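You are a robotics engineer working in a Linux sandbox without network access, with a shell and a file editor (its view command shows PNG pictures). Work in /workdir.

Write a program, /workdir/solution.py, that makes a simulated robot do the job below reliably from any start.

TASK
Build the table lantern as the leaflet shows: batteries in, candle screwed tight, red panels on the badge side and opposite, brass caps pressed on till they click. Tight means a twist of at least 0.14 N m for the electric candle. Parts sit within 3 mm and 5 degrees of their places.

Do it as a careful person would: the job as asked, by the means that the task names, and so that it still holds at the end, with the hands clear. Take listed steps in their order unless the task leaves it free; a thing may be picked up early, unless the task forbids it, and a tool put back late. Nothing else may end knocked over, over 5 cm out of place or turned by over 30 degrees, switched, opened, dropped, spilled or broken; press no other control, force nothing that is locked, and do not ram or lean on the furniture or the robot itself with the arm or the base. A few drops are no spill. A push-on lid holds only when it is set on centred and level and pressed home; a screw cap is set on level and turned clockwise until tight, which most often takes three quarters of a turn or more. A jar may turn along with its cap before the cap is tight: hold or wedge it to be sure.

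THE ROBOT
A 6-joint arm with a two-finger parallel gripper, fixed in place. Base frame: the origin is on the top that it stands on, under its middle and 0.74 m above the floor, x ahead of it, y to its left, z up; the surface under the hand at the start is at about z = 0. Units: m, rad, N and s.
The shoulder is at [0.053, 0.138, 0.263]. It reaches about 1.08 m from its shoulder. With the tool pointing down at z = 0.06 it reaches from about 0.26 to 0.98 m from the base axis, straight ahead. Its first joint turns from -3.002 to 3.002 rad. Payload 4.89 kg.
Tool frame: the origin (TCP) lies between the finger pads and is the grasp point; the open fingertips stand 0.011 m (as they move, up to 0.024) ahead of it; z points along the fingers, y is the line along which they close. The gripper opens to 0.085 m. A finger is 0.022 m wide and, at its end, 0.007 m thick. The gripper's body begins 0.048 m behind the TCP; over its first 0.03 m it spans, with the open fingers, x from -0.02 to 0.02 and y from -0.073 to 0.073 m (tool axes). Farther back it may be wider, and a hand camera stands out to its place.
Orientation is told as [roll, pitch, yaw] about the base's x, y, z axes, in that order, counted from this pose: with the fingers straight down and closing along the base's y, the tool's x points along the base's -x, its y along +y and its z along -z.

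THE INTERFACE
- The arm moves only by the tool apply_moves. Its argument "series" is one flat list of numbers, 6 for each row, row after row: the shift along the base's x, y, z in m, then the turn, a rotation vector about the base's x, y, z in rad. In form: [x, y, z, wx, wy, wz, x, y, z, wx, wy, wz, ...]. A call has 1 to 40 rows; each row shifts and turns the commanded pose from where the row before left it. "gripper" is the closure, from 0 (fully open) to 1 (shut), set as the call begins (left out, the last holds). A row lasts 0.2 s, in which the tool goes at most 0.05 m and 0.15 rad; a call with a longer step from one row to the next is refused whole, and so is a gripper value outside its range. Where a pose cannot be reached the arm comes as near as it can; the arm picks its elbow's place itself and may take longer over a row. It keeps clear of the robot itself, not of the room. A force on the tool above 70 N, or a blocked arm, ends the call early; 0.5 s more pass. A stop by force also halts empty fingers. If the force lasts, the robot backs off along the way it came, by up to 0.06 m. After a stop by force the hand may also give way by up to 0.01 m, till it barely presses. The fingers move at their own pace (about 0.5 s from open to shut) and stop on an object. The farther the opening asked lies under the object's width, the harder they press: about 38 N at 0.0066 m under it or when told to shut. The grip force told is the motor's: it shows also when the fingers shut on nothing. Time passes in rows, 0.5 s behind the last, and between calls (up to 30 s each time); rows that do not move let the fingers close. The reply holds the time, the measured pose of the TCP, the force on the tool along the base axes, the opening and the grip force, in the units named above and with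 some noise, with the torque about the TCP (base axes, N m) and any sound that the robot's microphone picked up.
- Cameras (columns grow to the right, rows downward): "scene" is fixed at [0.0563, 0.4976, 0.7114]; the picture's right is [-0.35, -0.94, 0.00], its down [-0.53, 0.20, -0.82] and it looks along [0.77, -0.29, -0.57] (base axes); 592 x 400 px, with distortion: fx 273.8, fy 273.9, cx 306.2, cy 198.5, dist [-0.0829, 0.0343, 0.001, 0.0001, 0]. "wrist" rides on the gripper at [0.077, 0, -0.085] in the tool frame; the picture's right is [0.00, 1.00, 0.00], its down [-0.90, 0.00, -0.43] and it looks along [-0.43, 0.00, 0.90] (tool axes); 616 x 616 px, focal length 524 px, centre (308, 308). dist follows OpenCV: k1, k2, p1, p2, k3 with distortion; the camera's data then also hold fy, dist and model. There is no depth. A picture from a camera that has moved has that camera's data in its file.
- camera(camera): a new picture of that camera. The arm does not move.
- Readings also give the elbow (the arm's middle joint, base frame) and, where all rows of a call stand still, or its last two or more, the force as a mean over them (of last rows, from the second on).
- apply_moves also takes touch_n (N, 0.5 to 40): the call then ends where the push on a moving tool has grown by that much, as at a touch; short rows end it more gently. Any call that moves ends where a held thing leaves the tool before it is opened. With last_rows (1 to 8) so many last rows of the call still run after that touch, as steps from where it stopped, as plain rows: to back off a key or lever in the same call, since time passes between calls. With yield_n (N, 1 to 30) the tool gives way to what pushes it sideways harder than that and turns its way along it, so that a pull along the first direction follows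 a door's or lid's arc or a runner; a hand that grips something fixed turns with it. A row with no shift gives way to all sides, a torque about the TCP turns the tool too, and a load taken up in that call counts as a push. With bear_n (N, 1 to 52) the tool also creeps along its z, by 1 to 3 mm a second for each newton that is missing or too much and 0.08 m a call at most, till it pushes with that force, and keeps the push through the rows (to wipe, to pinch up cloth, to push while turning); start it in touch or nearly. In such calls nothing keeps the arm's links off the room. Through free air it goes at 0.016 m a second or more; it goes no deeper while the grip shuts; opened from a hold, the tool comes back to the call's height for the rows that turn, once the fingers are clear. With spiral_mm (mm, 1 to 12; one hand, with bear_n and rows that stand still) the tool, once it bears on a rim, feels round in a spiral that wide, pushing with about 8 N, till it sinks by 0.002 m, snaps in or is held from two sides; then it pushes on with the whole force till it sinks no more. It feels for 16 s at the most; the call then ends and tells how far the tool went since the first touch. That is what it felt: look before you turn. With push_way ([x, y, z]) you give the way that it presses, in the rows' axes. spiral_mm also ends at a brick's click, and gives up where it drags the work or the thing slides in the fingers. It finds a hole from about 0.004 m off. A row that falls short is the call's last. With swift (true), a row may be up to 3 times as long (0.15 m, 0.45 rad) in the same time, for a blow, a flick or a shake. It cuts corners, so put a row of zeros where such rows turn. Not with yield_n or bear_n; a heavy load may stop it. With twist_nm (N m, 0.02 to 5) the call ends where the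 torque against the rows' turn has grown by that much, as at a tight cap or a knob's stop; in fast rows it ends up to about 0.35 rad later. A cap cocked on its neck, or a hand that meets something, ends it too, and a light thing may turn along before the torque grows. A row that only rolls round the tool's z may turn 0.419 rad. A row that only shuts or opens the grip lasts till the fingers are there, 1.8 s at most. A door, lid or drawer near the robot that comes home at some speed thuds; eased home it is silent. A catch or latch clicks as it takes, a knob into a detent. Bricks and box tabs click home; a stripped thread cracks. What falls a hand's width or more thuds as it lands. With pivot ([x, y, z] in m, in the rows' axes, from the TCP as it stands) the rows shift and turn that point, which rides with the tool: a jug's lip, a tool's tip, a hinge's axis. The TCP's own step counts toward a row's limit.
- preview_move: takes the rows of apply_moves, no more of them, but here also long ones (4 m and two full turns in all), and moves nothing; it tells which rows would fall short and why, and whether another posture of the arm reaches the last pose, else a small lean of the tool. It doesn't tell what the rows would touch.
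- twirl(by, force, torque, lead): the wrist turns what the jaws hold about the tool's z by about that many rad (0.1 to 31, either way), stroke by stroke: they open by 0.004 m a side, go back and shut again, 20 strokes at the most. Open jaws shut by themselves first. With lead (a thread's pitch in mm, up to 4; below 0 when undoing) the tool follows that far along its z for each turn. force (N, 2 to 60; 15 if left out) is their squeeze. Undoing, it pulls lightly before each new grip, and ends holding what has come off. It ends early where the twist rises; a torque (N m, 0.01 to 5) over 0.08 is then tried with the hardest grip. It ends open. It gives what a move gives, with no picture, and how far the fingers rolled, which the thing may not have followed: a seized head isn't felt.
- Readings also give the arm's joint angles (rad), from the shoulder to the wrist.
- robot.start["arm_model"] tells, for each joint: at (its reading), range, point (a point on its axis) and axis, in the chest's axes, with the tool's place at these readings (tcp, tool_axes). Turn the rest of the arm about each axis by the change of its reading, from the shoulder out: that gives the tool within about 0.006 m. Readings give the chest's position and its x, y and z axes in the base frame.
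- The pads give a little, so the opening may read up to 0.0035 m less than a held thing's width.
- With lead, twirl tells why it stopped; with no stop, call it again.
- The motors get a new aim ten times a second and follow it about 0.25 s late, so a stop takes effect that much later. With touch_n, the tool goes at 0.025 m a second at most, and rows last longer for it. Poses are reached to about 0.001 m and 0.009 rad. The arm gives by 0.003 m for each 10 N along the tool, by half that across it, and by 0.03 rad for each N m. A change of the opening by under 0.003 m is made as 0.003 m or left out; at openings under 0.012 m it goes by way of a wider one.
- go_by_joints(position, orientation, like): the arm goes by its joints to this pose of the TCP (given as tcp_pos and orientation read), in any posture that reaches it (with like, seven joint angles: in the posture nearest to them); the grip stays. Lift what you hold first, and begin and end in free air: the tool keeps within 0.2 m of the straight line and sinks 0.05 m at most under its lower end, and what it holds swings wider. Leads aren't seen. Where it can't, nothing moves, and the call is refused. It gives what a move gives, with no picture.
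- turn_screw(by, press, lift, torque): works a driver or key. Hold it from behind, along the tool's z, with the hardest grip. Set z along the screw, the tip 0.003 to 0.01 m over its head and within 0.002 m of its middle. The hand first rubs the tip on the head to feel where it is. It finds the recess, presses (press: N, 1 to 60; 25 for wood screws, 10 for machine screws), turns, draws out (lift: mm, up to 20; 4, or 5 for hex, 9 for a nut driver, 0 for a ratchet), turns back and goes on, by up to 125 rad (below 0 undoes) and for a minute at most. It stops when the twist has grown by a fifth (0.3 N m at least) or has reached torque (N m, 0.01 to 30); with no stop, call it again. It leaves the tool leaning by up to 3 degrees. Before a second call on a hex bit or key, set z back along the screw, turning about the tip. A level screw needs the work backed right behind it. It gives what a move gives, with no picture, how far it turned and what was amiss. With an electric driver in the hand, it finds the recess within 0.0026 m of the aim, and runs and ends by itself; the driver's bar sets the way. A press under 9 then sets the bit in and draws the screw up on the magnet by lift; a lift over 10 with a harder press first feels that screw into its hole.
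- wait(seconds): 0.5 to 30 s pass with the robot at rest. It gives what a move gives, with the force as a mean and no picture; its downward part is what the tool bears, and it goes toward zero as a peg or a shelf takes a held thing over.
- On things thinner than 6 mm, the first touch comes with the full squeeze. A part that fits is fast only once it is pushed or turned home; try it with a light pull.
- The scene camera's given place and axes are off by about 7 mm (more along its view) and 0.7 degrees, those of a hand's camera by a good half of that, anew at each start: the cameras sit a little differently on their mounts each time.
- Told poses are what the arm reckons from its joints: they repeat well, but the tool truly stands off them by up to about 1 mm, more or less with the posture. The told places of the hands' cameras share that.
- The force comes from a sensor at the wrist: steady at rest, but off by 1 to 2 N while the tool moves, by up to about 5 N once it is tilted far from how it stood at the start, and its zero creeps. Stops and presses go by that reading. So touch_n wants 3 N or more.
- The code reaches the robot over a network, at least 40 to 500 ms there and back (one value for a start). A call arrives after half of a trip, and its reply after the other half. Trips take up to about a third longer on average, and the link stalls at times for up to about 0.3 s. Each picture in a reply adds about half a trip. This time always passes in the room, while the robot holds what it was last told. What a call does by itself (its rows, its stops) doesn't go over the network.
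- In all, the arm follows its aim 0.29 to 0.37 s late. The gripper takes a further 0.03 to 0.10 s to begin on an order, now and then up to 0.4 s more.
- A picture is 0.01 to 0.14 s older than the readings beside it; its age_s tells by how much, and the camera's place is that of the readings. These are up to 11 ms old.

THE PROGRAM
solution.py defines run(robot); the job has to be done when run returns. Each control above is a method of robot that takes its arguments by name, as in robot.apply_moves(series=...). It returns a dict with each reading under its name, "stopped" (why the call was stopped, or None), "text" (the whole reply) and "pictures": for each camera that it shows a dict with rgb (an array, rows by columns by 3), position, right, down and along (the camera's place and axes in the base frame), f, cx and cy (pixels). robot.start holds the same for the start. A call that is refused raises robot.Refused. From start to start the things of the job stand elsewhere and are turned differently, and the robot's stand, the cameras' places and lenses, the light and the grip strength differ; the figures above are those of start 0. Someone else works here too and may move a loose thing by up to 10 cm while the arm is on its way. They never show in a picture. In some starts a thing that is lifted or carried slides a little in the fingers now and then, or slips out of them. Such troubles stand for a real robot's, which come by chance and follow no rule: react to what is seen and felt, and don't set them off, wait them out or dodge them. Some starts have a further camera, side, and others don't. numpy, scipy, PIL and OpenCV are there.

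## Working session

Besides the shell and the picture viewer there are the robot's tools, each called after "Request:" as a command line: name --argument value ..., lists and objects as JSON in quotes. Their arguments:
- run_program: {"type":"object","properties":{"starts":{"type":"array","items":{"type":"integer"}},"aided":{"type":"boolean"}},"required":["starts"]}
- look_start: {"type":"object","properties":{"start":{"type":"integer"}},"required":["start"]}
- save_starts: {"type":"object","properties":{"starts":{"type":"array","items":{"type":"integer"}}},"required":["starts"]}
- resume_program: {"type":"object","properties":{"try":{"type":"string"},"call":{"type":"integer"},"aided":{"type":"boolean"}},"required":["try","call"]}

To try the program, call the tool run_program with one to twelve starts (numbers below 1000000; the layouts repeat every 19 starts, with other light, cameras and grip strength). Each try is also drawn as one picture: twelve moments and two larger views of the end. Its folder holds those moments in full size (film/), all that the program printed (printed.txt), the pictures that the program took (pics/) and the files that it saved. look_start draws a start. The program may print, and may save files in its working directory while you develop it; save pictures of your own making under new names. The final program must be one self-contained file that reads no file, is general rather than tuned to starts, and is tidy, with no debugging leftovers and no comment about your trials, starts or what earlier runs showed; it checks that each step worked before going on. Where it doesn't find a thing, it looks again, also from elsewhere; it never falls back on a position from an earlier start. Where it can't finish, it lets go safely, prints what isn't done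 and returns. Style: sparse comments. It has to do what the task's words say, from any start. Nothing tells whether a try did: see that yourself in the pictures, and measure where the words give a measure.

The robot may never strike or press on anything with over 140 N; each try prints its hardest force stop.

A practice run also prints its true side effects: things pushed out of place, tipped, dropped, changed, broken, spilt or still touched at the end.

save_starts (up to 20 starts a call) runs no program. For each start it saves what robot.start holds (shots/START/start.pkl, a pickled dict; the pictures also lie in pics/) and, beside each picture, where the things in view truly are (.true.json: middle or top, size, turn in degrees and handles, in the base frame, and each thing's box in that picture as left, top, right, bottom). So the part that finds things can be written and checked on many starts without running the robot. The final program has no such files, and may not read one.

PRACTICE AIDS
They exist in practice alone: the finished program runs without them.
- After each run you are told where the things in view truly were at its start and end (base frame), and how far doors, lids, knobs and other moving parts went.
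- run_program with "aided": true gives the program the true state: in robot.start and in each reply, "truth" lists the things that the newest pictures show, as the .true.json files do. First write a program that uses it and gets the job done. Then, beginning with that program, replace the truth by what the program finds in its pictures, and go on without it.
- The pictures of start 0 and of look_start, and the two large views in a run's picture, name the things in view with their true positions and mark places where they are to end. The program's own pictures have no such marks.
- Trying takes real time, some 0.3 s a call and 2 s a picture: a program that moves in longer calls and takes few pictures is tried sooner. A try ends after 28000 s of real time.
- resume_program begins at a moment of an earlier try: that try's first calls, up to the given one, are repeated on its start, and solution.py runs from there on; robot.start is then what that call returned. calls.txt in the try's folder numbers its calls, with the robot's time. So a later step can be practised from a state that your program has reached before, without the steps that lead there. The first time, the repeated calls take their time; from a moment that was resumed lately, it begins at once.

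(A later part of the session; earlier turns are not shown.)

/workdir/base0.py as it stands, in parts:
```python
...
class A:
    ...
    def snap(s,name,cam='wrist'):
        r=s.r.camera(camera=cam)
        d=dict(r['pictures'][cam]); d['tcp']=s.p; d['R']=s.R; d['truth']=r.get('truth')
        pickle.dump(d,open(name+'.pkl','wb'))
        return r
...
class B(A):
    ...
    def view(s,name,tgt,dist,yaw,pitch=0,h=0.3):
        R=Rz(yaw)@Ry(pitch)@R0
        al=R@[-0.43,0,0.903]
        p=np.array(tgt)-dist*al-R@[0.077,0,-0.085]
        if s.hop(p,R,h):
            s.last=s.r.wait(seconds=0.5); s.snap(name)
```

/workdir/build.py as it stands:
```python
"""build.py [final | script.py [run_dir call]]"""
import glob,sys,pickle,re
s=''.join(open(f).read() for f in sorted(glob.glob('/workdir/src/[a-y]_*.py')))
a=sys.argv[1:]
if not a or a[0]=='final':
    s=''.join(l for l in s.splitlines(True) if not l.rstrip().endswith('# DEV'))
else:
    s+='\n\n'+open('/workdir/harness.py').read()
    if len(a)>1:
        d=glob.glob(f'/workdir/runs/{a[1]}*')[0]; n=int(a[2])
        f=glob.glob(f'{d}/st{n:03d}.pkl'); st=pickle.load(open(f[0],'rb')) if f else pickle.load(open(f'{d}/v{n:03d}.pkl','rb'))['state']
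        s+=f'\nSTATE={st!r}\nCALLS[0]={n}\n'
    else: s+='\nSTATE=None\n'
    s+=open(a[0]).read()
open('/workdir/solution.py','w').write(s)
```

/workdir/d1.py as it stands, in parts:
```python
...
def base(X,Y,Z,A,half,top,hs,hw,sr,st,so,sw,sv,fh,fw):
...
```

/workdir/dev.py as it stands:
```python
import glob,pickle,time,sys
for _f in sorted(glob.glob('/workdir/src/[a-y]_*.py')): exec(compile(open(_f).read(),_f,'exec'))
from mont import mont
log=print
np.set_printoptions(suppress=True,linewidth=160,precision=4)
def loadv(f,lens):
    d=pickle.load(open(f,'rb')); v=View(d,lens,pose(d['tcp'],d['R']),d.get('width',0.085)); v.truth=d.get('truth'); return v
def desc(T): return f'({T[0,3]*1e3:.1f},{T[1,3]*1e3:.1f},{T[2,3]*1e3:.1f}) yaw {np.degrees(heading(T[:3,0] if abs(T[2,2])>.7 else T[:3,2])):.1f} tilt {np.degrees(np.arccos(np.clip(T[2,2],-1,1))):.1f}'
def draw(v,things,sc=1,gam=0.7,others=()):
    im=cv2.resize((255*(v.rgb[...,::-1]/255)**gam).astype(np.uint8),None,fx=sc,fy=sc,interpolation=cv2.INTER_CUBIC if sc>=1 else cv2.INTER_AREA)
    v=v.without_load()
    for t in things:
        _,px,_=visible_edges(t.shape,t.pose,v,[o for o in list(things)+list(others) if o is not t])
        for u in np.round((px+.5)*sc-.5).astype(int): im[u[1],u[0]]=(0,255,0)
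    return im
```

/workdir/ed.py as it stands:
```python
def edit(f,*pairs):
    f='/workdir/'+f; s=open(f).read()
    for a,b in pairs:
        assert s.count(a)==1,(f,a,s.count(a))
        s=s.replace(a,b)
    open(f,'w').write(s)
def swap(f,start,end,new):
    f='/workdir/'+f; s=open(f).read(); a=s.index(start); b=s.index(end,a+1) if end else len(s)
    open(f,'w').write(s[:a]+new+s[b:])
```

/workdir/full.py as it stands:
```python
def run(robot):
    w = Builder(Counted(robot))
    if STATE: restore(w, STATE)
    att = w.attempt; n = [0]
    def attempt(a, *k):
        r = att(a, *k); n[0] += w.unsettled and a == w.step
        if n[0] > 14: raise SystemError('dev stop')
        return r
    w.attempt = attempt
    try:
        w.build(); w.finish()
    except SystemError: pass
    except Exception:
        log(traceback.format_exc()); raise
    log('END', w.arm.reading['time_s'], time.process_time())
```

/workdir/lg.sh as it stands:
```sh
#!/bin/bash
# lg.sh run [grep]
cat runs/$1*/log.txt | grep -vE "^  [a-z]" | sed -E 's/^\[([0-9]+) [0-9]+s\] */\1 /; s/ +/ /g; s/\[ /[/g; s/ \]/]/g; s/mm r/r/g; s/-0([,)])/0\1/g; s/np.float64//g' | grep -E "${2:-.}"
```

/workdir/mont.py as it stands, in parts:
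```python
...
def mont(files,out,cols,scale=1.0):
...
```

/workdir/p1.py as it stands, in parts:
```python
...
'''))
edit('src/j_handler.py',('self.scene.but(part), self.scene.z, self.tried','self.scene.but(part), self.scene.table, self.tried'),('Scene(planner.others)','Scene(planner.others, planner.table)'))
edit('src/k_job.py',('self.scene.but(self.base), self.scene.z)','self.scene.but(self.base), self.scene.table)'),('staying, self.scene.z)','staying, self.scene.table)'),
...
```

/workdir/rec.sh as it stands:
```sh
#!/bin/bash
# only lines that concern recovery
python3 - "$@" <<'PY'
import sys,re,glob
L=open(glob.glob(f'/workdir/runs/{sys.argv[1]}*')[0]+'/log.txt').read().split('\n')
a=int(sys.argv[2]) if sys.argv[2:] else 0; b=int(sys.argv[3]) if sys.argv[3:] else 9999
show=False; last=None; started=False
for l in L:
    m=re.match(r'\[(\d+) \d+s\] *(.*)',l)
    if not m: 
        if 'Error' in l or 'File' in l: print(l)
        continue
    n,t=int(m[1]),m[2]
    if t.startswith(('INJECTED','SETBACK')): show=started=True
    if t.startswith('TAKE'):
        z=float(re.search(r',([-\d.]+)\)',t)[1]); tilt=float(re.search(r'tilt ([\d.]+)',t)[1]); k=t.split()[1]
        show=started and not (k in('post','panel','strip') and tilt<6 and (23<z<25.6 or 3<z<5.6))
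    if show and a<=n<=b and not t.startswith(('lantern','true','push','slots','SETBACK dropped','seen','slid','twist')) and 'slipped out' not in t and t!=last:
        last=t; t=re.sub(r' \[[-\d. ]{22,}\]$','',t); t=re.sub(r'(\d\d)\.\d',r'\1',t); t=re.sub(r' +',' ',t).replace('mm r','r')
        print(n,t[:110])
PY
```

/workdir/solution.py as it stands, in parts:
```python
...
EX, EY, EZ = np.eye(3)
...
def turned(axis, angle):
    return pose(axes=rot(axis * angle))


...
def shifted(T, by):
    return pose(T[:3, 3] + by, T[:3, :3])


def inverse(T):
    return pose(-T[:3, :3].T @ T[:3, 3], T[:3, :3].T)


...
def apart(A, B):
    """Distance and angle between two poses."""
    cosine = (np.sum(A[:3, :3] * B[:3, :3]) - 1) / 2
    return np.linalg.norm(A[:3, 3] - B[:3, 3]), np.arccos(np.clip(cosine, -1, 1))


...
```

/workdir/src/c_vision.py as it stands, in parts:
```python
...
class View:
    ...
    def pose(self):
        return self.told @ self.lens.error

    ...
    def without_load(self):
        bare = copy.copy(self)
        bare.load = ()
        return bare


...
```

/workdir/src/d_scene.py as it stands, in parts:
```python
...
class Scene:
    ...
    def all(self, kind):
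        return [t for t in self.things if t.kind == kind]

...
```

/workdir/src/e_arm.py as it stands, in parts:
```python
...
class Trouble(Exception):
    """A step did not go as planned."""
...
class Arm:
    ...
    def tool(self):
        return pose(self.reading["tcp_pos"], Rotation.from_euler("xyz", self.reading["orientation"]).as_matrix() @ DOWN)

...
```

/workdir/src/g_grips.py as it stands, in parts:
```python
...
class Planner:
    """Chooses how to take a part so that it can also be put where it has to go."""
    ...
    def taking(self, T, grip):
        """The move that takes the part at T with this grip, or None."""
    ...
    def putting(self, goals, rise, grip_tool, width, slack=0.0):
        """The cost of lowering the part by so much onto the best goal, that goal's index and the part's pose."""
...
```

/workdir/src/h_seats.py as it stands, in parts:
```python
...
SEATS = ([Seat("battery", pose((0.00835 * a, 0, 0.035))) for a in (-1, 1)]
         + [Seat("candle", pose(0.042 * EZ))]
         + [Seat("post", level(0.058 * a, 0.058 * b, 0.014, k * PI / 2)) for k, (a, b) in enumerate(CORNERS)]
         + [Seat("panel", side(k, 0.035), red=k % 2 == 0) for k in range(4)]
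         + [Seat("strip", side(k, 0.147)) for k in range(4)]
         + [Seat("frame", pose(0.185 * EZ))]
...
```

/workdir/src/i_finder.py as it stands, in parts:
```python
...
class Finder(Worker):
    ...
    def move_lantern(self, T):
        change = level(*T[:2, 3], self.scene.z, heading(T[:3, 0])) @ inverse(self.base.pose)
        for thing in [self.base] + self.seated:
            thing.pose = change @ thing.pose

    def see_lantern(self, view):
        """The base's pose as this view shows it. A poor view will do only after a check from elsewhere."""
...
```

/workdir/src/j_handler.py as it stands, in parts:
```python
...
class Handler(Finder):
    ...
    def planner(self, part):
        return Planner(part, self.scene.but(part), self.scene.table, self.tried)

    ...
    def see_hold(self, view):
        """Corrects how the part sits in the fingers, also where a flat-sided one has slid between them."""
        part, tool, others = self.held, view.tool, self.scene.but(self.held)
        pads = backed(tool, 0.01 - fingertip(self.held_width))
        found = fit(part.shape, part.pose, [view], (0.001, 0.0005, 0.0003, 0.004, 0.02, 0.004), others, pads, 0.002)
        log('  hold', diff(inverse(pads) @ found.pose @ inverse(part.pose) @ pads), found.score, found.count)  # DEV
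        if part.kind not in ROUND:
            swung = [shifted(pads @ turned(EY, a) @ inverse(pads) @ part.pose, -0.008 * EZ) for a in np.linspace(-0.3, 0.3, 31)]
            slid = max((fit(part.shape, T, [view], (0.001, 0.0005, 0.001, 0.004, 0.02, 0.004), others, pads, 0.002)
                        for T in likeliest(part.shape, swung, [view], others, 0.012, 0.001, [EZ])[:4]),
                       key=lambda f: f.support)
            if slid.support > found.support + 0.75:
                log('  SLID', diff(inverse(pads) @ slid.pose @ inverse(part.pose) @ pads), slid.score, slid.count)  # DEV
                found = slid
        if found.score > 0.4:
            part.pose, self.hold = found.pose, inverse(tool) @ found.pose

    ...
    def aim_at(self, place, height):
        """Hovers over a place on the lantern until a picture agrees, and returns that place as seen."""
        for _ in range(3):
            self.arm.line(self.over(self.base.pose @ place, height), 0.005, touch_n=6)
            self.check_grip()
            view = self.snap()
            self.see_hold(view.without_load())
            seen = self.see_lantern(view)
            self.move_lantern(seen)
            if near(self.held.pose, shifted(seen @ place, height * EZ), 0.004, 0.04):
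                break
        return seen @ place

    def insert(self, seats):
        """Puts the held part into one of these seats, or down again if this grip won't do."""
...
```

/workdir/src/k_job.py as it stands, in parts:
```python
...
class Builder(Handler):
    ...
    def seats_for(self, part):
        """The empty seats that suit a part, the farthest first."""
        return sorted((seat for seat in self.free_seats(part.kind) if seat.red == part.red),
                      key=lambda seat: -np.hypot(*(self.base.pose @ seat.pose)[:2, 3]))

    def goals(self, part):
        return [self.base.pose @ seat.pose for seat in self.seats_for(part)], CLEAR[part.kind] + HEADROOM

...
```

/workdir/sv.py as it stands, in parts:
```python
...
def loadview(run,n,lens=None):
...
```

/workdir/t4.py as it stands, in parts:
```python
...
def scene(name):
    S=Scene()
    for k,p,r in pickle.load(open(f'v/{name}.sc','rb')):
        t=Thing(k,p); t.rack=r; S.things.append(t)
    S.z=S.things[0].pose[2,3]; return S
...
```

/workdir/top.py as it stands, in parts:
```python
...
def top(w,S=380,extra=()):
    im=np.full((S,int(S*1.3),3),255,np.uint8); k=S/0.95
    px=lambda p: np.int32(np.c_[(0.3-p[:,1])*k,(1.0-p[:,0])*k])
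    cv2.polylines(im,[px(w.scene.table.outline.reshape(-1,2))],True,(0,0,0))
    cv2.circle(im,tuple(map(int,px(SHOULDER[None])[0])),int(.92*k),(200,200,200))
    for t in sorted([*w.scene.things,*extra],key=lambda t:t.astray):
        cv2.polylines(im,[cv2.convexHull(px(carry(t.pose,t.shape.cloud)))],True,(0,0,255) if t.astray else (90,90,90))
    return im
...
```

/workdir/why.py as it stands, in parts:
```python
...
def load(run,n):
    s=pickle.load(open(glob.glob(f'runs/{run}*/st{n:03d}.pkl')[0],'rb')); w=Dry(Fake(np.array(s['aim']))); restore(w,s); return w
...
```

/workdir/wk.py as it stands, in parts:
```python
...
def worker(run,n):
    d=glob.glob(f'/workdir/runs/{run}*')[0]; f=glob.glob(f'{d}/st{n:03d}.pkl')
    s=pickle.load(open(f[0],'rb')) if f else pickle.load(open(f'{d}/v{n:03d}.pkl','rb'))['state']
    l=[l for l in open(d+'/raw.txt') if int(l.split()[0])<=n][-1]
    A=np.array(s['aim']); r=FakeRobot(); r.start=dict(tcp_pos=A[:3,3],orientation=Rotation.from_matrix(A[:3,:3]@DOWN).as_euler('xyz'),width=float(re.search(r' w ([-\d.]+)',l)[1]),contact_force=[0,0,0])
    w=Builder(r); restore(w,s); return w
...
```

```bash
cd /workdir && grep -n "def likeliest" -A22 src/*.py | cut -d- -f3- | cut -c1-150; grep -n "support" src/c_vision.py; cat wk.py | head -30; grep -h " hold " runs/04[3-9]*/log.txt runs/05*/log.txt | awk '$(NF-1)<0.4' | wc -l;  grep " hold " runs/04[3-9]*/log.txt runs/05*/log.txt | awk '$(NF-1)<0.4 {print $1, $(NF-1), $NF}'
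```

```text
src/c_vision.py:135:def likeliest(shape, poses, views, things, span=0.0, step=0.002, axes=(EX, EY)):
    """The poses, each shifted to suit the pictures, the best first."""
    marks = np.arange(-round(span / step), round(span / step) + 1) * step
    shifts = np.array(list(itertools.product(marks, repeat=len(axes)))) @ np.array(axes)
    scores = [likeness(shape, T, views, things, shifts) for T in poses]
    return [shifted(poses[k], shifts[scores[k].argmax()]) for k in np.argsort([-s.max() for s in scores])]


def tint_at(points, views, things):
    """The tints of all these points, from every view that shows them."""
    return np.concatenate([sample(v.tints, v.project(points))[v.sees(points, things)] for v in views])


def nearby_edges(view, pixels, normals, reach):
    """Offsets and weights of the picture's edges along each normal."""
    steps = np.arange(-reach - 1, reach + 2)
    line = pixels[:, None] + normals[:, None] * steps[:, None]
    gx, gy = (sample(g, line) for g in view.slopes)
    nx, ny = normals[:, 0, None, None], normals[:, 1, None, None]
    across, along = np.linalg.norm(gx * nx + gy * ny, axis=2), np.linalg.norm(gx * ny - gy * nx, axis=2)
    a, b, c = across[:, :-2], across[:, 1:-1], across[:, 2:]
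    contrast = b / (sample(view.smooth, line)[:, 1:-1].mean(2) + 30)
    peak = (b >= a) & (b > c) & (b > 1.6 * along[:, 1:-1]) & (contrast > 0.025)
167:        self.support = (score - CHANCE) * np.sqrt(count)
from sv import *
import re
_h=open('harness.py').read()
exec(_h[_h.index('def restore'):]); exec(_h[_h.index('def diff'):_h.index('T0 =')])
class FakeRobot:
    class Refused(Exception): pass
def worker(run,n):
    d=glob.glob(f'/workdir/runs/{run}*')[0]; f=glob.glob(f'{d}/st{n:03d}.pkl')
    s=pickle.load(open(f[0],'rb')) if f else pickle.load(open(f'{d}/v{n:03d}.pkl','rb'))['state']
    l=[l for l in open(d+'/raw.txt') if int(l.split()[0])<=n][-1]
    A=np.array(s['aim']); r=FakeRobot(); r.start=dict(tcp_pos=A[:3,3],orientation=Rotation.from_matrix(A[:3,:3]@DOWN).as_euler('xyz'),width=float(re.search(r' w ([-\d.]+)',l)[1]),contact_force=[0,0,0])
    w=Builder(r); restore(w,s); return w
def nearest(w,T,width=None,k=3):
    sp=w.space(); b=body_balls(joints_for(T),width or sp.width,sp.load); out=[]
    for t in w.scene.but(w.held):
        g=t.shape.distance(carry(inverse(t.pose),b[:,:3]))-b[:,3]; i=g.argmin(); out.append((round(g[i]*1e3,1),t.kind,int(i-len(b)),b[i].round(3)))
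    return sorted(out,key=lambda o:o[0])[:k]
16
runs/043_start130/log.txt:[395 0.212 94
runs/043_start131/log.txt:[303 0.329 99
runs/043_start131/log.txt:[388 0.256 96
runs/043_start131/log.txt:[474 0.393 124
runs/044_start135/log.txt:[226 0.243 88
runs/044_start135/log.txt:[229 0.379 79
runs/044_start135/log.txt:[233 0.272 70
runs/044_start135/log.txt:[239 0.361 108
runs/044_start135/log.txt:[449 0.198 156
runs/044_start136/log.txt:[343 0.31 166
runs/045_start137/log.txt:[77 0.296 97
runs/047_start150/log.txt:[536 0.282 72
runs/052_start173/log.txt:[328 0.341 108
runs/053_start177/log.txt:[268 0.111 105
runs/053_start177/log.txt:[274 0.092 122
runs/053_start179/log.txt:[111 0.339 64
```

```bash
cd /workdir && python3 - <<'E'
import sys; sys.path.insert(0,'/workdir')
from ed import *
edit('src/j_handler.py',
("""            swung = [shifted(pads @ turned(EY, a) @ inverse(pads) @ part.pose, -0.008 * EZ) for a in np.linspace(-0.3, 0.3, 31)]
""","""            steps = 15 if found.score > 0.3 else 55
            swung = [shifted(pads @ turned(EY, 0.02 * k) @ inverse(pads) @ part.pose, -0.008 * EZ) for k in range(-steps, steps + 1)]
"""),
("""            view = self.snap()
            self.see_hold(view.without_load())
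            seen = self.see_lantern(view)
            self.move_lantern(seen)
""","""            view = self.snap()
            self.see_hold(view.without_load())
            if apart(self.held.pose, self.base.pose @ place)[1] > 0.3:
                raise Trouble(f"the {self.held.kind} has turned in the fingers")
            seen = self.see_lantern(view)
            self.move_lantern(seen)
"""))
E
cat > t60.py <<'E'
from wk import *
import dev
dev.log=lambda *a: print('   ',*[f'{x:.2f}' if isinstance(x,float) else x for x in a]); dev.diff=diff
for r,n in [('043_start130',395),('043_start131',388),('044_start135',226),('044_start135',233),('044_start135',449),('053_start177',268),('053_start177',274),('052_start173',324),('053_start177',254),('053_start177',256)]:
    w=worker(r,n); v=loadview(r,n); w.held.pose=v.tool@w.hold
    tr=v.truth['things'] if isinstance(v.truth,dict) else v.truth
    c=[t for t in tr if w.held.kind in t['name'] and 'rack' not in t['name'] and 'centre' in t]
    t=min(c,key=lambda t:np.linalg.norm(w.held.centre-t['centre'])) if c else None
    err=lambda:((t['centre']-w.held.centre)*1e3).round(1).tolist()+[t['tilt'],round(np.degrees(np.arccos(w.held.pose[2,2])),1).item()] if t else None
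    print(r,n,w.held.kind,err()); w.see_hold(v.without_load()); print('    ->',err())
E
python3 t60.py
```

```text
043_start130 395 panel [-13.9, 3.3, 1.1, 6, 5.9]
      hold d(-0.2,0.5,-0.0)mm r(-0,-4,-1) 0.22 94
      SLID d(1.1,-0.3,0.1)mm r(0,-640,-1) 0.78 24
    -> [-11.2, 37.4, 25.2, 6, 37.2]
043_start131 388 panel [-3.6, 0.5, -3.3, 90, 90.0]
      hold d(0.0,0.1,-0.0)mm r(-1,-3,2) 0.26 96
      SLID d(-0.0,0.5,2.0)mm r(0,-680,-0) 0.69 23
    -> [0.6, -25.8, -37.8, 90, 51.3]
044_start135 226 panel [-0.6, -2.6, -1.7, 4, 0.1]
      hold d(0.2,-0.2,0.0)mm r(1,1,-3) 0.24 89
      SLID d(-0.1,0.7,0.9)mm r(4,-411,-1) 0.50 89
    -> [-19.1, 5.4, -20.6, 4, 23.6]
044_start135 233 panel [-0.5, -2.6, -2.3, 4, 0.3]
      hold d(-1.3,0.1,-0.1)mm r(1,7,-2) 0.26 70
      SLID d(-0.0,0.1,11.1)mm r(3,-404,-1) 0.42 56
    -> [-18.5, 5.5, -10.6, 4, 23.3]
044_start135 449 frame [0.5, 0.3, -6.1, 0, 0.3]
      hold d(0.3,0.4,-0.1)mm r(-1,5,-1) 0.20 156
      SLID d(0.3,-0.0,7.2)mm r(1,0,-1) 0.84 172
    -> [0.4, -0.1, 1.1, 0, 0.4]
053_start177 268 panel [-12.0, -29.2, 25.8, 52, 0.4]
      hold d(0.2,-0.9,-0.0)mm r(1,3,-3) 0.11 105
      SLID d(0.1,-0.1,2.2)mm r(-1,915,0) 0.83 43
    -> [3.9, 10.0, 4.8, 52, 52.6]
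053_start177 274 panel [-32.9, 0.4, 26.6, 53, 0.1]
      hold d(0.1,-0.9,-0.0)mm r(0,2,-2) 0.09 122
      SLID d(-1.3,-0.1,0.9)mm r(-1,930,1) 0.75 43
    -> [9.1, 0.2, 3.4, 53, 53.2]
052_start173 324 strip [6.4, -2.9, -7.0, 11, 1.5]
      hold d(1.2,-0.1,-0.1)mm r(1,26,2) 0.57 109
    -> [7.7, -3.4, -7.1, 11, 0.0]
053_start177 254 panel [-1.5, -2.3, -11.5, 2, 0.1]
      hold d(0.8,-0.3,0.0)mm r(-1,-5,2) 0.64 45
      SLID d(-3.0,-0.1,15.3)mm r(-0,-35,0) 0.82 54
    -> [-2.2, -3.6, 4.0, 2, 2.1]
053_start177 256 panel [-1.7, -3.9, 3.8, 4, 0.1]
      hold d(0.2,0.3,-0.1)mm r(-0,-4,1) 0.79 55
    -> [-1.5, -4.0, 3.6, 4, 0.3]
```

```bash
cd /workdir && sed -i 's/steps = 15 if found.score > 0.3 else 55/steps = 15 if found.score > 0.15 else 55/' src/j_handler.py && python3 build.py full.py
```

```text
(no output)
```

Request:
run_program --starts '[183,184,185,186,187,188]' --aided true

```text
start 183: the program ran to its end; ended at 848 s after 352 calls; force stops 0; side effects: none; picture: runs/054_start183/film.png
truly, at the start (base frame, m): lantern base middle [0.721, -0.385, 0.048], turned 85.0 degrees; lantern battery middle [0.665, -0.246, 0.045], turned 69.0 degrees; lantern battery middle [0.653, -0.173, 0.045], turned -110.0 degrees; grooved post middle [0.54, -0.148, 0.122], turned 90.0 degrees; grooved post middle [0.54, -0.092, 0.122], turned 180.0 degrees; grooved post middle [0.54, -0.038, 0.122], turned 90.0 degrees; grooved post middle [0.54, 0.017, 0.122], turned 0.0 degrees; red paper panel middle [0.58, -0.665, 0.08], turned 180.0 degrees; lattice strip middle [0.745, -0.662, 0.043], turned 180.0 degrees; blue paper panel middle [0.58, -0.61, 0.08], turned -180.0 degrees; lattice strip middle [0.745, -0.607, 0.043], turned 180.0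 degrees; red paper panel middle [0.58, -0.555, 0.08], turned 180.0 degrees; lattice strip middle [0.745, -0.552, 0.043], turned 180.0 degrees; blue paper panel middle [0.58, -0.495, 0.08], turned -180.0 degrees; lattice strip middle [0.745, -0.497, 0.043], turned 180.0 degrees; lantern top frame middle [0.707, 0.007, 0.045], turned -61.0 degrees
truly, at the end (base frame, m): lantern base middle [0.721, -0.374, 0.048], turned 82.0 degrees; grooved post middle [0.77, -0.439, 0.131], turned 82.0 degrees; grooved post middle [0.786, -0.325, 0.131], turned 172.0 degrees; grooved post middle [0.655, -0.423, 0.131], turned -8.0 degrees; grooved post middle [0.671, -0.308, 0.131], turned -98.0 degrees; red paper panel middle [0.778, -0.382, 0.111], turned 82.0 degrees; lattice strip middle [0.777, -0.382, 0.186], turned 82.0 degrees; blue paper panel middle [0.712, -0.431, 0.111], turned -8.0 degrees; lattice strip middle [0.711, -0.431, 0.186], turned -8.0 degrees; red paper panel middle [0.663, -0.366, 0.111], turned -98.0 degrees; lattice strip middle [0.728, -0.316, 0.186], turned 172.0 degrees; blue paper panel middle [0.728, -0.317, 0.111], turned 172.0 degrees; lattice strip middle [0.745, -0.497, 0.043], turned 180.0 degrees; lantern top frame middle [0.707, 0.007, 0.045], turned -61.0 degrees; electric candle middle [0.721, -0.374, 0.103], turned 86.0 degrees; corner cap middle [0.84, -0.132, 0.029], turned -103.0 degrees
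setback: stopped in row 6: the held thing left the tool; the commanded pose is now the measured one
setback: the cap slipped out of the fingers
setback: no strip can be reached
setback: no strip can be reached
setback: no strip can be reached
setback: no strip can be reached
setback: no strip can be reached
setback: no strip can be reached
setback: no strip can be reached
setback: no strip can be reached
setback: no strip can be reached
setback: no strip can be reached
setback: no strip can be reached
setback: no strip can be reached
setback: no strip can be reached
setback: no strip can be reached

start 184: the program ran to its end; ended at 1006 s after 427 calls; force stops 0; side effects: none; picture: runs/054_start184/film.png
truly, at the start (base frame, m): lantern base middle [0.606, -0.343, 0.048], turned -36.0 degrees; lantern battery middle [0.75, -0.351, 0.045], turned -146.0 degrees; lantern battery middle [0.746, -0.162, 0.045], turned 178.0 degrees; grooved post middle [0.54, -0.148, 0.122], turned 90.0 degrees; grooved post middle [0.54, -0.092, 0.122], turned 180.0 degrees; grooved post middle [0.54, -0.038, 0.122], turned 90.0 degrees; grooved post middle [0.54, 0.017, 0.122], turned 0.0 degrees; red paper panel middle [0.58, -0.665, 0.08], turned 180.0 degrees; lattice strip middle [0.745, -0.663, 0.043], turned 180.0 degrees; blue paper panel middle [0.58, -0.61, 0.08], turned -180.0 degrees; lattice strip middle [0.745, -0.608, 0.043], turned 180.0 degrees; red paper panel middle [0.58, -0.555, 0.08], turned 180.0 degrees; lattice strip middle [0.745, -0.553, 0.043], turned 180.0 degrees; blue paper panel middle [0.58, -0.495, 0.08], turned -180.0 degrees; lattice strip middle [0.745, -0.498, 0.043], turned 180.0 degrees; lantern top frame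 middle [0.694, 0.042, 0.045], turned 92.0 degrees
truly, at the end (base frame, m): lantern base middle [0.606, -0.343, 0.048], turned -37.0 degrees; grooved post middle [0.618, -0.424, 0.131], turned 54.0 degrees; grooved post middle [0.687, -0.33, 0.131], turned 143.0 degrees; grooved post middle [0.594, -0.262, 0.131], turned -126.0 degrees; grooved post middle [0.525, -0.355, 0.131], turned -37.0 degrees; red paper panel middle [0.641, -0.296, 0.111], turned -36.0 degrees; lattice strip middle [0.653, -0.377, 0.186], turned 53.0 degrees; blue paper panel middle [0.653, -0.377, 0.111], turned 53.0 degrees; lattice strip middle [0.641, -0.296, 0.186], turned -37.0 degrees; red paper panel middle [0.572, -0.389, 0.111], turned -36.0 degrees; lattice strip middle [0.572, -0.389, 0.186], turned -37.0 degrees; blue paper panel middle [0.56, -0.308, 0.111], turned -126.0 degrees; lattice strip middle [0.56, -0.308, 0.186], turned -127.0 degrees; lantern top frame middle [0.606, -0.343, 0.23], turned -37.0 degrees; electric candle middle [0.606, -0.343, 0.103], turned -25.0 degrees; corner cap middle [0.618, -0.424, 0.228], turned -118.0 degrees
setback: the strip slipped out of the fingers
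setback: the lantern does not show where it was
setback: stopped in row 14: the held thing left the tool; the commanded pose is now the measured one
setback: the cap slipped out of the fingers
setback: no cap can be reached
setback: no cap can be reached
setback: no cap can be reached
setback: no cap can be reached
setback: no cap can be reached
setback: no cap can be reached
setback: no cap can be reached
setback: no cap can be reached
setback: no cap can be reached
setback: no cap can be reached
setback: no cap can be reached
setback: no cap can be reached

start 185: the program ran to its end; ended at 1428 s after 538 calls; force stops 0; side effects: none; picture: runs/054_start185/film.png
truly, at the start (base frame, m): lantern base middle [0.741, -0.263, 0.048], turned -72.0 degrees; lantern battery middle [0.675, 0.121, 0.045], turned 56.0 degrees; lantern battery middle [0.699, -0.139, 0.045], turned 109.0 degrees; grooved post middle [0.59, -0.148, 0.122], turned 90.0 degrees; grooved post middle [0.59, -0.092, 0.122], turned 180.0 degrees; grooved post middle [0.59, -0.038, 0.122], turned 90.0 degrees; grooved post middle [0.59, 0.017, 0.122], turned 0.0 degrees; red paper panel middle [0.63, -0.665, 0.08], turned 180.0 degrees; lattice strip middle [0.795, -0.662, 0.043], turned 180.0 degrees; blue paper panel middle [0.63, -0.61, 0.08], turned -180.0 degrees; lattice strip middle [0.795, -0.607, 0.043], turned 180.0 degrees; red paper panel middle [0.63, -0.555, 0.08], turned 180.0 degrees; lattice strip middle [0.795, -0.552, 0.043], turned 180.0 degrees; blue paper panel middle [0.63, -0.495, 0.08], turned -180.0 degrees; lattice strip middle [0.795, -0.497, 0.043], turned 180.0 degrees; lantern top frame middle [0.81, 0.013, 0.045], turned 92.0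 degrees
truly, at the end (base frame, m): lantern base middle [0.741, -0.262, 0.048], turned -73.0 degrees; grooved post middle [0.813, -0.301, 0.131], turned 107.0 degrees; grooved post middle [0.78, -0.19, 0.131], turned -163.0 degrees; grooved post middle [0.702, -0.334, 0.131], turned 17.0 degrees; grooved post middle [0.669, -0.223, 0.131], turned -73.0 degrees; red paper panel middle [0.796, -0.246, 0.111], turned 107.0 degrees; lattice strip middle [0.685, -0.279, 0.186], turned -74.0 degrees; blue paper panel middle [0.758, -0.318, 0.111], turned 16.0 degrees; lattice strip middle [0.796, -0.245, 0.186], turned 107.0 degrees; red paper panel middle [0.685, -0.279, 0.111], turned -73.0 degrees; lattice strip middle [0.757, -0.318, 0.186], turned 17.0 degrees; blue paper panel middle [0.725, -0.207, 0.111], turned -163.0 degrees; lattice strip middle [0.725, -0.207, 0.186], turned -163.0 degrees; lantern top frame middle [0.74, -0.262, 0.23], turned -73.0 degrees; electric candle middle [0.741, -0.262, 0.103], turned -101.0 degrees; corner cap middle [0.813, -0.301, 0.228], turned -125.0 degrees
setback: stopped in row 5: the held thing left the tool; the commanded pose is now the measured one
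setback: the strip slipped out of the fingers
setback: the lantern does not show where it was
the lantern is built

start 186: the program ran to its end; ended at 1215 s after 469 calls; force stops 0; side effects: none; picture: runs/054_start186/film.png
truly, at the start (base frame, m): lantern base middle [0.67, -0.324, 0.048], turned 72.0 degrees; lantern battery middle [0.546, -0.188, 0.045], turned 18.0 degrees; lantern battery middle [0.87, -0.393, 0.045], turned 156.0 degrees; grooved post middle [0.59, -0.148, 0.122], turned 90.0 degrees; grooved post middle [0.59, -0.092, 0.122], turned 180.0 degrees; grooved post middle [0.59, -0.038, 0.122], turned 90.0 degrees; grooved post middle [0.59, 0.017, 0.122], turned 0.0 degrees; red paper panel middle [0.63, -0.665, 0.08], turned 180.0 degrees; lattice strip middle [0.795, -0.663, 0.043], turned 180.0 degrees; blue paper panel middle [0.63, -0.61, 0.08], turned -180.0 degrees; lattice strip middle [0.795, -0.608, 0.043], turned 180.0 degrees; red paper panel middle [0.63, -0.555, 0.08], turned 180.0 degrees; lattice strip middle [0.795, -0.553, 0.043], turned 180.0 degrees; blue paper panel middle [0.63, -0.495, 0.08], turned -180.0 degrees; lattice strip middle [0.795, -0.498, 0.043], turned 180.0 degrees; lantern top frame middle [0.758, 0.012, 0.045], turned -136.0 degrees
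truly, at the end (base frame, m): lantern base middle [0.67, -0.324, 0.048], turned 72.0 degrees; grooved post middle [0.707, -0.397, 0.131], turned 72.0 degrees; grooved post middle [0.743, -0.287, 0.131], turned 162.0 degrees; grooved post middle [0.597, -0.36, 0.131], turned -18.0 degrees; grooved post middle [0.633, -0.25, 0.131], turned -109.0 degrees; red paper panel middle [0.725, -0.342, 0.111], turned 72.0 degrees; lattice strip middle [0.614, -0.306, 0.186], turned -108.0 degrees; blue paper panel middle [0.652, -0.379, 0.111], turned -18.0 degrees; lattice strip middle [0.725, -0.342, 0.186], turned 72.0 degrees; red paper panel middle [0.615, -0.306, 0.111], turned -108.0 degrees; lattice strip middle [0.652, -0.379, 0.186], turned -18.0 degrees; blue paper panel middle [0.688, -0.269, 0.111], turned -18.0 degrees; lattice strip middle [0.688, -0.269, 0.186], turned -18.0 degrees; lantern top frame middle [0.669, -0.323, 0.23], turned 72.0 degrees; electric candle middle [0.67, -0.324, 0.103], turned -103.0 degrees; corner cap middle [0.633, -0.25, 0.228], turned 117.0 degrees
setback: the strip slipped out of the fingers
setback: the cap slipped out of the fingers
the lantern is built

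start 187: the program ran to its end; ended at 1142 s after 448 calls; force stops 0; side effects: none; picture: runs/054_start187/film.png
truly, at the start (base frame, m): lantern base middle [0.716, -0.311, 0.048], turned 26.0 degrees; lantern battery middle [0.795, -0.061, 0.045], turned -115.0 degrees; grooved post middle [0.59, -0.148, 0.122], turned 90.0 degrees; grooved post middle [0.59, -0.092, 0.122], turned 180.0 degrees; grooved post middle [0.59, -0.038, 0.122], turned 90.0 degrees; grooved post middle [0.59, 0.017, 0.122], turned 0.0 degrees; red paper panel middle [0.63, -0.665, 0.08], turned 180.0 degrees; lattice strip middle [0.795, -0.663, 0.043], turned 180.0 degrees; blue paper panel middle [0.63, -0.61, 0.08], turned -180.0 degrees; lattice strip middle [0.795, -0.608, 0.043], turned 180.0 degrees; red paper panel middle [0.63, -0.555, 0.08], turned 180.0 degrees; lattice strip middle [0.795, -0.553, 0.043], turned 180.0 degrees; blue paper panel middle [0.63, -0.495, 0.08], turned -180.0 degrees; lattice strip middle [0.795, -0.498, 0.043], turned 180.0 degrees; lantern top frame middle [0.797, 0.093, 0.045], turned -118.0 degrees; electric candle middle [0.53, 0.115, 0.044], turned -167.0 degrees
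truly, at the end (base frame, m): lantern base middle [0.716, -0.311, 0.048], turned 26.0 degrees; grooved post middle [0.793, -0.338, 0.131], turned 116.0 degrees; grooved post middle [0.689, -0.388, 0.131], turned 26.0 degrees; grooved post middle [0.743, -0.233, 0.131], turned -154.0 degrees; grooved post middle [0.638, -0.283, 0.131], turned -65.0 degrees; red paper panel middle [0.741, -0.363, 0.111], turned 26.0 degrees; lattice strip middle [0.691, -0.258, 0.186], turned -154.0 degrees; blue paper panel middle [0.768, -0.285, 0.111], turned 116.0 degrees; lattice strip middle [0.741, -0.363, 0.186], turned 26.0 degrees; red paper panel middle [0.691, -0.258, 0.111], turned -154.0 degrees; lattice strip middle [0.768, -0.285, 0.186], turned 116.0 degrees; blue paper panel middle [0.664, -0.336, 0.111], turned -64.0 degrees; lattice strip middle [0.664, -0.336, 0.186], turned -64.0 degrees; lantern top frame middle [0.716, -0.311, 0.23], turned -154.0 degrees; electric candle middle [0.716, -0.311, 0.103], turned -99.0 degrees; corner cap middle [0.689, -0.388, 0.228], turned -93.0 degrees
the lantern is built

start 188: the program ran to its end; ended at 1484 s after 550 calls; force stops 0; side effects: none; picture: runs/054_start188/film.png
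truly, at the start (base frame, m): lantern base middle [0.56, -0.365, 0.048], turned -99.0 degrees; lantern battery middle [0.682, -0.273, 0.045], turned 164.0 degrees; lantern battery middle [0.694, -0.125, 0.045], turned 8.0 degrees; grooved post middle [0.54, -0.148, 0.122], turned 90.0 degrees; grooved post middle [0.54, -0.092, 0.122], turned 180.0 degrees; grooved post middle [0.54, -0.038, 0.122], turned 90.0 degrees; grooved post middle [0.54, 0.017, 0.122], turned 0.0 degrees; red paper panel middle [0.58, -0.665, 0.08], turned 180.0 degrees; lattice strip middle [0.745, -0.662, 0.043], turned 180.0 degrees; blue paper panel middle [0.58, -0.61, 0.08], turned -180.0 degrees; lattice strip middle [0.745, -0.607, 0.043], turned 180.0 degrees; red paper panel middle [0.58, -0.555, 0.08], turned 180.0 degrees; lattice strip middle [0.745, -0.552, 0.043], turned 180.0 degrees; blue paper panel middle [0.58, -0.495, 0.08], turned -180.0 degrees; lattice strip middle [0.745, -0.497, 0.043], turned 180.0 degrees; lantern top frame middle [0.715, 0.137, 0.045], turned 145.0 degrees
truly, at the end (base frame, m): lantern base middle [0.559, -0.364, 0.048], turned -99.0 degrees; lantern battery middle [0.558, -0.372, 0.08], turned 65.0 degrees; lantern battery middle [0.56, -0.356, 0.08], turned -90.0 degrees; grooved post middle [0.607, -0.431, 0.131], turned 82.0 degrees; grooved post middle [0.625, -0.316, 0.131], turned 172.0 degrees; grooved post middle [0.493, -0.413, 0.131], turned -9.0 degrees; grooved post middle [0.511, -0.298, 0.131], turned -99.0 degrees; red paper panel middle [0.616, -0.373, 0.111], turned 81.0 degrees; lattice strip middle [0.568, -0.307, 0.186], turned 171.0 degrees; blue paper panel middle [0.55, -0.422, 0.111], turned -9.0 degrees;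 lattice strip middle [0.501, -0.356, 0.186], turned -99.0 degrees; red paper panel middle [0.502, -0.356, 0.111], turned -99.0 degrees; lattice strip middle [0.616, -0.374, 0.186], turned 81.0 degrees; blue paper panel middle [0.568, -0.308, 0.111], turned 171.0 degrees; lattice strip middle [0.55, -0.422, 0.186], turned -9.0 degrees; lantern top frame middle [0.559, -0.365, 0.23], turned -99.0 degrees
setback: the candle is not where it was
setback: the cap is not where it was
setback: the cap is not where it was
the lantern is built
```

```bash
cd /workdir; ./lg.sh 054_start183 "SLIDE|slid |TAKE strip|PUT 1[1-4]|felt base" | cut -c1-140; echo; ./rec.sh 054_start184 | tail -40 | cut -c1-130
```

```text
34 felt base (720.7,-385.0,20.1) yaw 85.0 tilt 0.1 [-0.73 -3.52 -1.48] [-1.19 7.42 1.76]
66 SLIDE base (720.7,-385.0,20.1) yaw 85.0 tilt 0.0 (722.0,-370.1,20.1) yaw 73.6 tilt 0.0
72 slid (722.2,-372.6,20.1) yaw 73.7 tilt 0.0 [-1.5 -4.2 -0.4]
306 TAKE strip (744.9,-663.7,24.6) yaw 179.8 tilt 2.1 1.07 [-1.04 1.21 0.85 2.42 1.08 2.18]
312 PUT 11 [-0.48 0.82 1.18 2.23 2.13 -1.97]
325 TAKE strip (744.8,-608.8,24.7) yaw 179.9 tilt 2.2 0.333 [-0.91 1.19 0.73 2.07 1.44 2.24]
332 PUT 14 [-0.72 0.9 0.83 1.57 1.68 -0.57]
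339 TAKE strip (744.9,-553.6,24.6) yaw 180.0 tilt 1.8 0.0311 [-0.83 1.17 0.71 1.91 1.59 2.32]
345 PUT 12 [-0.63 0.67 1.29 1.95 1.57 2.66]

333 lower d(-0.7,0.3,8.8)r(-3,-1,0) [ 0.3 0.6 -0.7]
334 lower d(-0.5,0.1,-0.3)r(1,3,1) [-0.1 0.4 0.6]
336 TAKE cap (779,-65,28) yaw -98 tilt 90 0.612
339 confirm d(0.0,0.4,-0.1)r(12,-0,0) 0.636 64
341 gripped 0.0179 d(-0.4,1.7,-0.2)r(2,-2,3) [0.2 0.4 0.4] 41
342 PUT 16
345 hold d(-0.9,-0.4,-0.1)r(0,-2,0) 0.637 50
345 SETBACK the lantern does not show where it was
347 find lantern (606,-341,19) yaw -36 tilt 0.0 0.617 617
349 find lantern (606,-342,19) yaw -36 tilt 0.0 0.599 1163
349 PUT 16
352 hold d(0.3,0.1,0.1)r(-0,2,-0) 0.603 50
353 lower d(-0.9,-0.5,0.7)r(3,3,-2) [-0.3 0.9 3.1]
359 PRESS cap 0 1.8
364 pressed True 0.711
365 TAKE cap (527,101,28) yaw -39 tilt 90 0.474
368 confirm d(0.0,0.3,-0.3)r(5,0,0) 0.589 62
370 gripped 0.0179 d(-1.3,-0.9,-0.5)r(1,-4,2) [ 0. 0.5 -0.1] 40
371 PUT 17
374 hold d(-0.7,-0.2,-0.1)r(0,1,0) 0.545 47
375 lower d(-1.0,-0.9,1.9)r(1,0,2) [0. 1.2 6.7]
381 PRESS cap 0 2
387 pressed True 0.613
388 TAKE cap (490,-7.9,28) yaw 178 tilt 90 0.727
391 confirm d(0.0,0.0,-0.3)r(-30,0,-0) 0.702 62
393 gripped 0.0179 d(0.4,0.6,-0.9)r(-2,-3,1) [-0.1 0.7 0.9] 41
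394 PUT 19
395 SETBACK stopped in row 14: the held thing left the tool; the commanded pose is now the measured one
404 hint cap (415,-79,28) yaw 47 tilt 90 0.529 -> 0.518 ['(415,-79,28) yaw 46 tilt 90']
404 search cap ['(415,-79,28) yaw 46 tilt 90']
404 TAKE cap (415,-79,28) yaw 46 tilt 90 0.52
407 confirm d(0.0,0.1,-0.5)r(-1,0,-0) 0.781 57
409 gripped 0.0173 d(0.7,0.1,-0.1)r(1,-0,-5) [ 0.8 0.1 -0.7] 40
410 PUT 19
414 hold d(0.1,-0.0,-0.0)r(0,6,0) 0.63 32
415 lower d(-0.1,-0.6,1.5)r(5,3,-3) [0.1 0. 2.4]
421 PRESS cap 0 2
426 pressed True 0.787
427 SETBACK no cap can be reached
427 END 1.01e+03 124
```

```bash
cd /workdir && cat top.py why.py | head -70; ./lg.sh 054_start183 | awk '$1>=66 && $1<=84' | cut -c1-130; ./lg.sh 054_start184 "hint|TAKE cap|DOWN|SLIDE|SETBACK" | head -20 | cut -c1-140
```

```text
from wk import *
def top(w,S=380,extra=()):
    im=np.full((S,int(S*1.3),3),255,np.uint8); k=S/0.95
    px=lambda p: np.int32(np.c_[(0.3-p[:,1])*k,(1.0-p[:,0])*k])
    cv2.polylines(im,[px(w.scene.table.outline.reshape(-1,2))],True,(0,0,0))
    cv2.circle(im,tuple(map(int,px(SHOULDER[None])[0])),int(.92*k),(200,200,200))
    for t in sorted([*w.scene.things,*extra],key=lambda t:t.astray):
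        cv2.polylines(im,[cv2.convexHull(px(carry(t.pose,t.shape.cloud)))],True,(0,0,255) if t.astray else (90,90,90))
    return im
if __name__=='__main__':
    from t46 import items
    ims=[]
    for k,run,w,x in items():
        im=top(w); cv2.putText(im,f'{k} {x.kind}',(4,16),0,.6,(0,0,0),2); ims.append(im)
    mont(ims,'v/a.png',3,1)
from dry import *
def why(w,kind,leaflet=False):
  for p in w.scene.all(kind):
    if p.seat: continue
    pl=w.planner(p); print(desc(p.pose))
    if not leaflet: pl.others=[t for t in pl.others if t.kind!='leaflet']
    for k,g in enumerate(pl.grips+pl.rough):
        m=pl.taking(p.pose,g); u=pl.putting(*w.goals(p),g.tool,g.width)[0]
        if m or u<9: print(k,round(g.cost,2),(g.tool[:3,3]*1e3).round(),g.tool[:3,2].round(2),m and round(m.cost,2),round(u,2))
    print('spots',np.round(pl.free_spots(),2).tolist(),pl.can_deliver(*w.goals(p)))
def load(run,n):
    s=pickle.load(open(glob.glob(f'runs/{run}*/st{n:03d}.pkl')[0],'rb')); w=Dry(Fake(np.array(s['aim']))); restore(w,s); return w
if __name__=='__main__': why(load(sys.argv[1],int(sys.argv[2])),sys.argv[3])
66 marks post 3
66 marks panel 0
66 marks panel 0
66 marks panel 0
66 marks panel 0
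66 SLIDE base (720.7,-385.0,20.1) yaw 85.0 tilt 0.0 (722.0,-370.1,20.1) yaw 73.6 tilt 0.0
69 lantern d(0.2,-0.0,-0.0)r(0,0,0) 0.843 237
71 gripped 0.0393 d(-0.1,0.2,-0.8)r(-1,0,-6) [-1.1 0.4 0.5] 28.9
72 slid (722.2,-372.6,20.1) yaw 73.7 tilt 0.0 [-1.5 -4.2 -0.4]
76 find lantern (721.1,-374.4,20.1) yaw 81.7 tilt 0.0 0.833 287
78 find lantern (721.3,-374.3,20.1) yaw 81.7 tilt 0.0 0.825 574
78 TAKE cap (571.2,-164.7,29.1) yaw -75.4 tilt 90.0 2.49 [-0.51 0.67 1.73 2.05 1.69 2.82]
81 confirm d(0.0,-0.1,0.3)r(34,0,0) 0.554 70
83 gripped 0.0241 d(-0.1,0.3,-0.3)r(2,1,0) [0.2 -0.8 1.5] 28.9
84 DOWN (664.8,161.0,29.1) yaw 60.0 tilt 90.0
38 hint candle (753.7,-269.2,43.4) yaw 45.0 tilt 90.0 0.776 -> 0.747 ['(753.9,-269.3,43.4) yaw 45.3 tilt 90.0']
42 hint battery (749.5,-350.3,19.4) yaw -0.0 tilt 0.0 0.7 -> 0.665 ['(749.4,-350.4,19.4) yaw 0.0 tilt 0.0']
46 hint battery (746.9,-161.9,19.4) yaw -0.0 tilt 0.0 0.647 -> 0.541 ['(746.6,-161.6,19.4) yaw 0.0 tilt 0.0']
50 hint cap (779.6,-65.9,28.4) yaw -98.3 tilt 90.0 0.586 -> 0.59 ['(779.5,-65.8,28.4) yaw -98.2 tilt 90.0']
54 hint cap (540.3,52.0,19.4) yaw -0.0 tilt 0.0 0.49 -> 0.61 ['(490.4,-7.9,28.4) yaw 178.1 tilt 90.0']
292 SETBACK the strip slipped out of the fingers
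336 TAKE cap (779.5,-65.8,28.4) yaw -98.2 tilt 90.0 0.612 [-0.35 0.84 1.46 2.26 1.4 -1.78]
345 SETBACK the lantern does not show where it was
365 TAKE cap (527.3,101.6,28.4) yaw -39.6 tilt 90.0 0.474 [-0.18 0.54 2.01 2.21 1.39 -2.66]
388 TAKE cap (490.4,-7.9,28.4) yaw 178.1 tilt 90.0 0.727 [-0.44 0.52 2.64 3.51 1.43 -0.38]
395 SETBACK stopped in row 14: the held thing left the tool; the commanded pose is now the measured one
395 SETBACK the cap slipped out of the fingers
404 hint cap (415.6,-79.9,28.4) yaw 47.0 tilt 90.0 0.529 -> 0.518 ['(415.2,-79.9,28.4) yaw 46.5 tilt 90.0']
404 TAKE cap (415.2,-79.9,28.4) yaw 46.5 tilt 90.0 0.52 [-0.23 0.47 2.27 2.42 2.06 2.18]
427 SETBACK no cap can be reached
427 SETBACK no cap can be reached
427 SETBACK no cap can be reached
427 SETBACK no cap can be reached
427 SETBACK no cap can be reached
427 SETBACK no cap can be reached
```

```bash
cd /workdir && cat > t61.py <<'E'
from why import *
from top import top
ims=[]
for r,n,k in (('054_start183',352,'strip'),('054_start184',427,'cap')):
    w=load(r,n); p=[t for t in w.scene.all(k) if not t.seat][0]; p.astray=True; ims.append(top(w,460)); p.astray=False
    pl=w.planner(p); print(r,desc(p.pose),[SEATS.index(s) for s in w.seats_for(p)],[desc(g) for g in w.goals(p)[0]])
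    for leaf in (1,0):
        if not leaf: pl=Planner(p,[t for t in pl.others if t.kind!='leaflet'],pl.table)
        T=[(k,round(m.cost,2)) for k,g in enumerate(pl.grips+pl.rough) if (m:=pl.taking(p.pose,g))]
        U=[(k,round(u,2)) for k,g in enumerate(pl.grips) if (u:=pl.putting(*w.goals(p),g.tool,g.width)[0])<9]
        print(' leaf',leaf,'take',[(a,float(b)) for a,b in T][:12],'put',[(a,float(b)) for a,b in U][:12])
mont(ims,'v/a.png',2,1)
E
python3 t61.py
```

```text
054_start183 (745.0,-498.5,24.6) yaw 179.9 tilt 1.6 [13] ['(663.2,-365.5,167.1) yaw -98.3 tilt 0.0']
 leaf 1 take [] put [(0, 0.0), (1, 0.0), (2, 0.0), (3, 0.0), (4, 0.0), (5, 0.0), (6, 0.0), (7, 0.0), (8, 0.0), (9, 0.0), (10, 0.0), (11, 0.0)]
 leaf 0 take [] put [(0, 0.0), (1, 0.0), (2, 0.0), (3, 0.0), (4, 0.0), (5, 0.0), (6, 0.0), (7, 0.0), (8, 0.0), (9, 0.0), (10, 0.0), (11, 0.0)]
054_start184 (541.4,42.7,28.4) yaw 97.4 tilt 90.0 [18] ['(686.5,-330.4,216.9) yaw -36.5 tilt 0.0']
 leaf 1 take [] put [(0, 0.53), (1, 0.37), (3, 0.37), (5, 0.42), (6, 0.37), (9, 0.37)]
 leaf 0 take [] put [(0, 0.53), (1, 0.37), (3, 0.37), (5, 0.42), (6, 0.37), (9, 0.37)]
```

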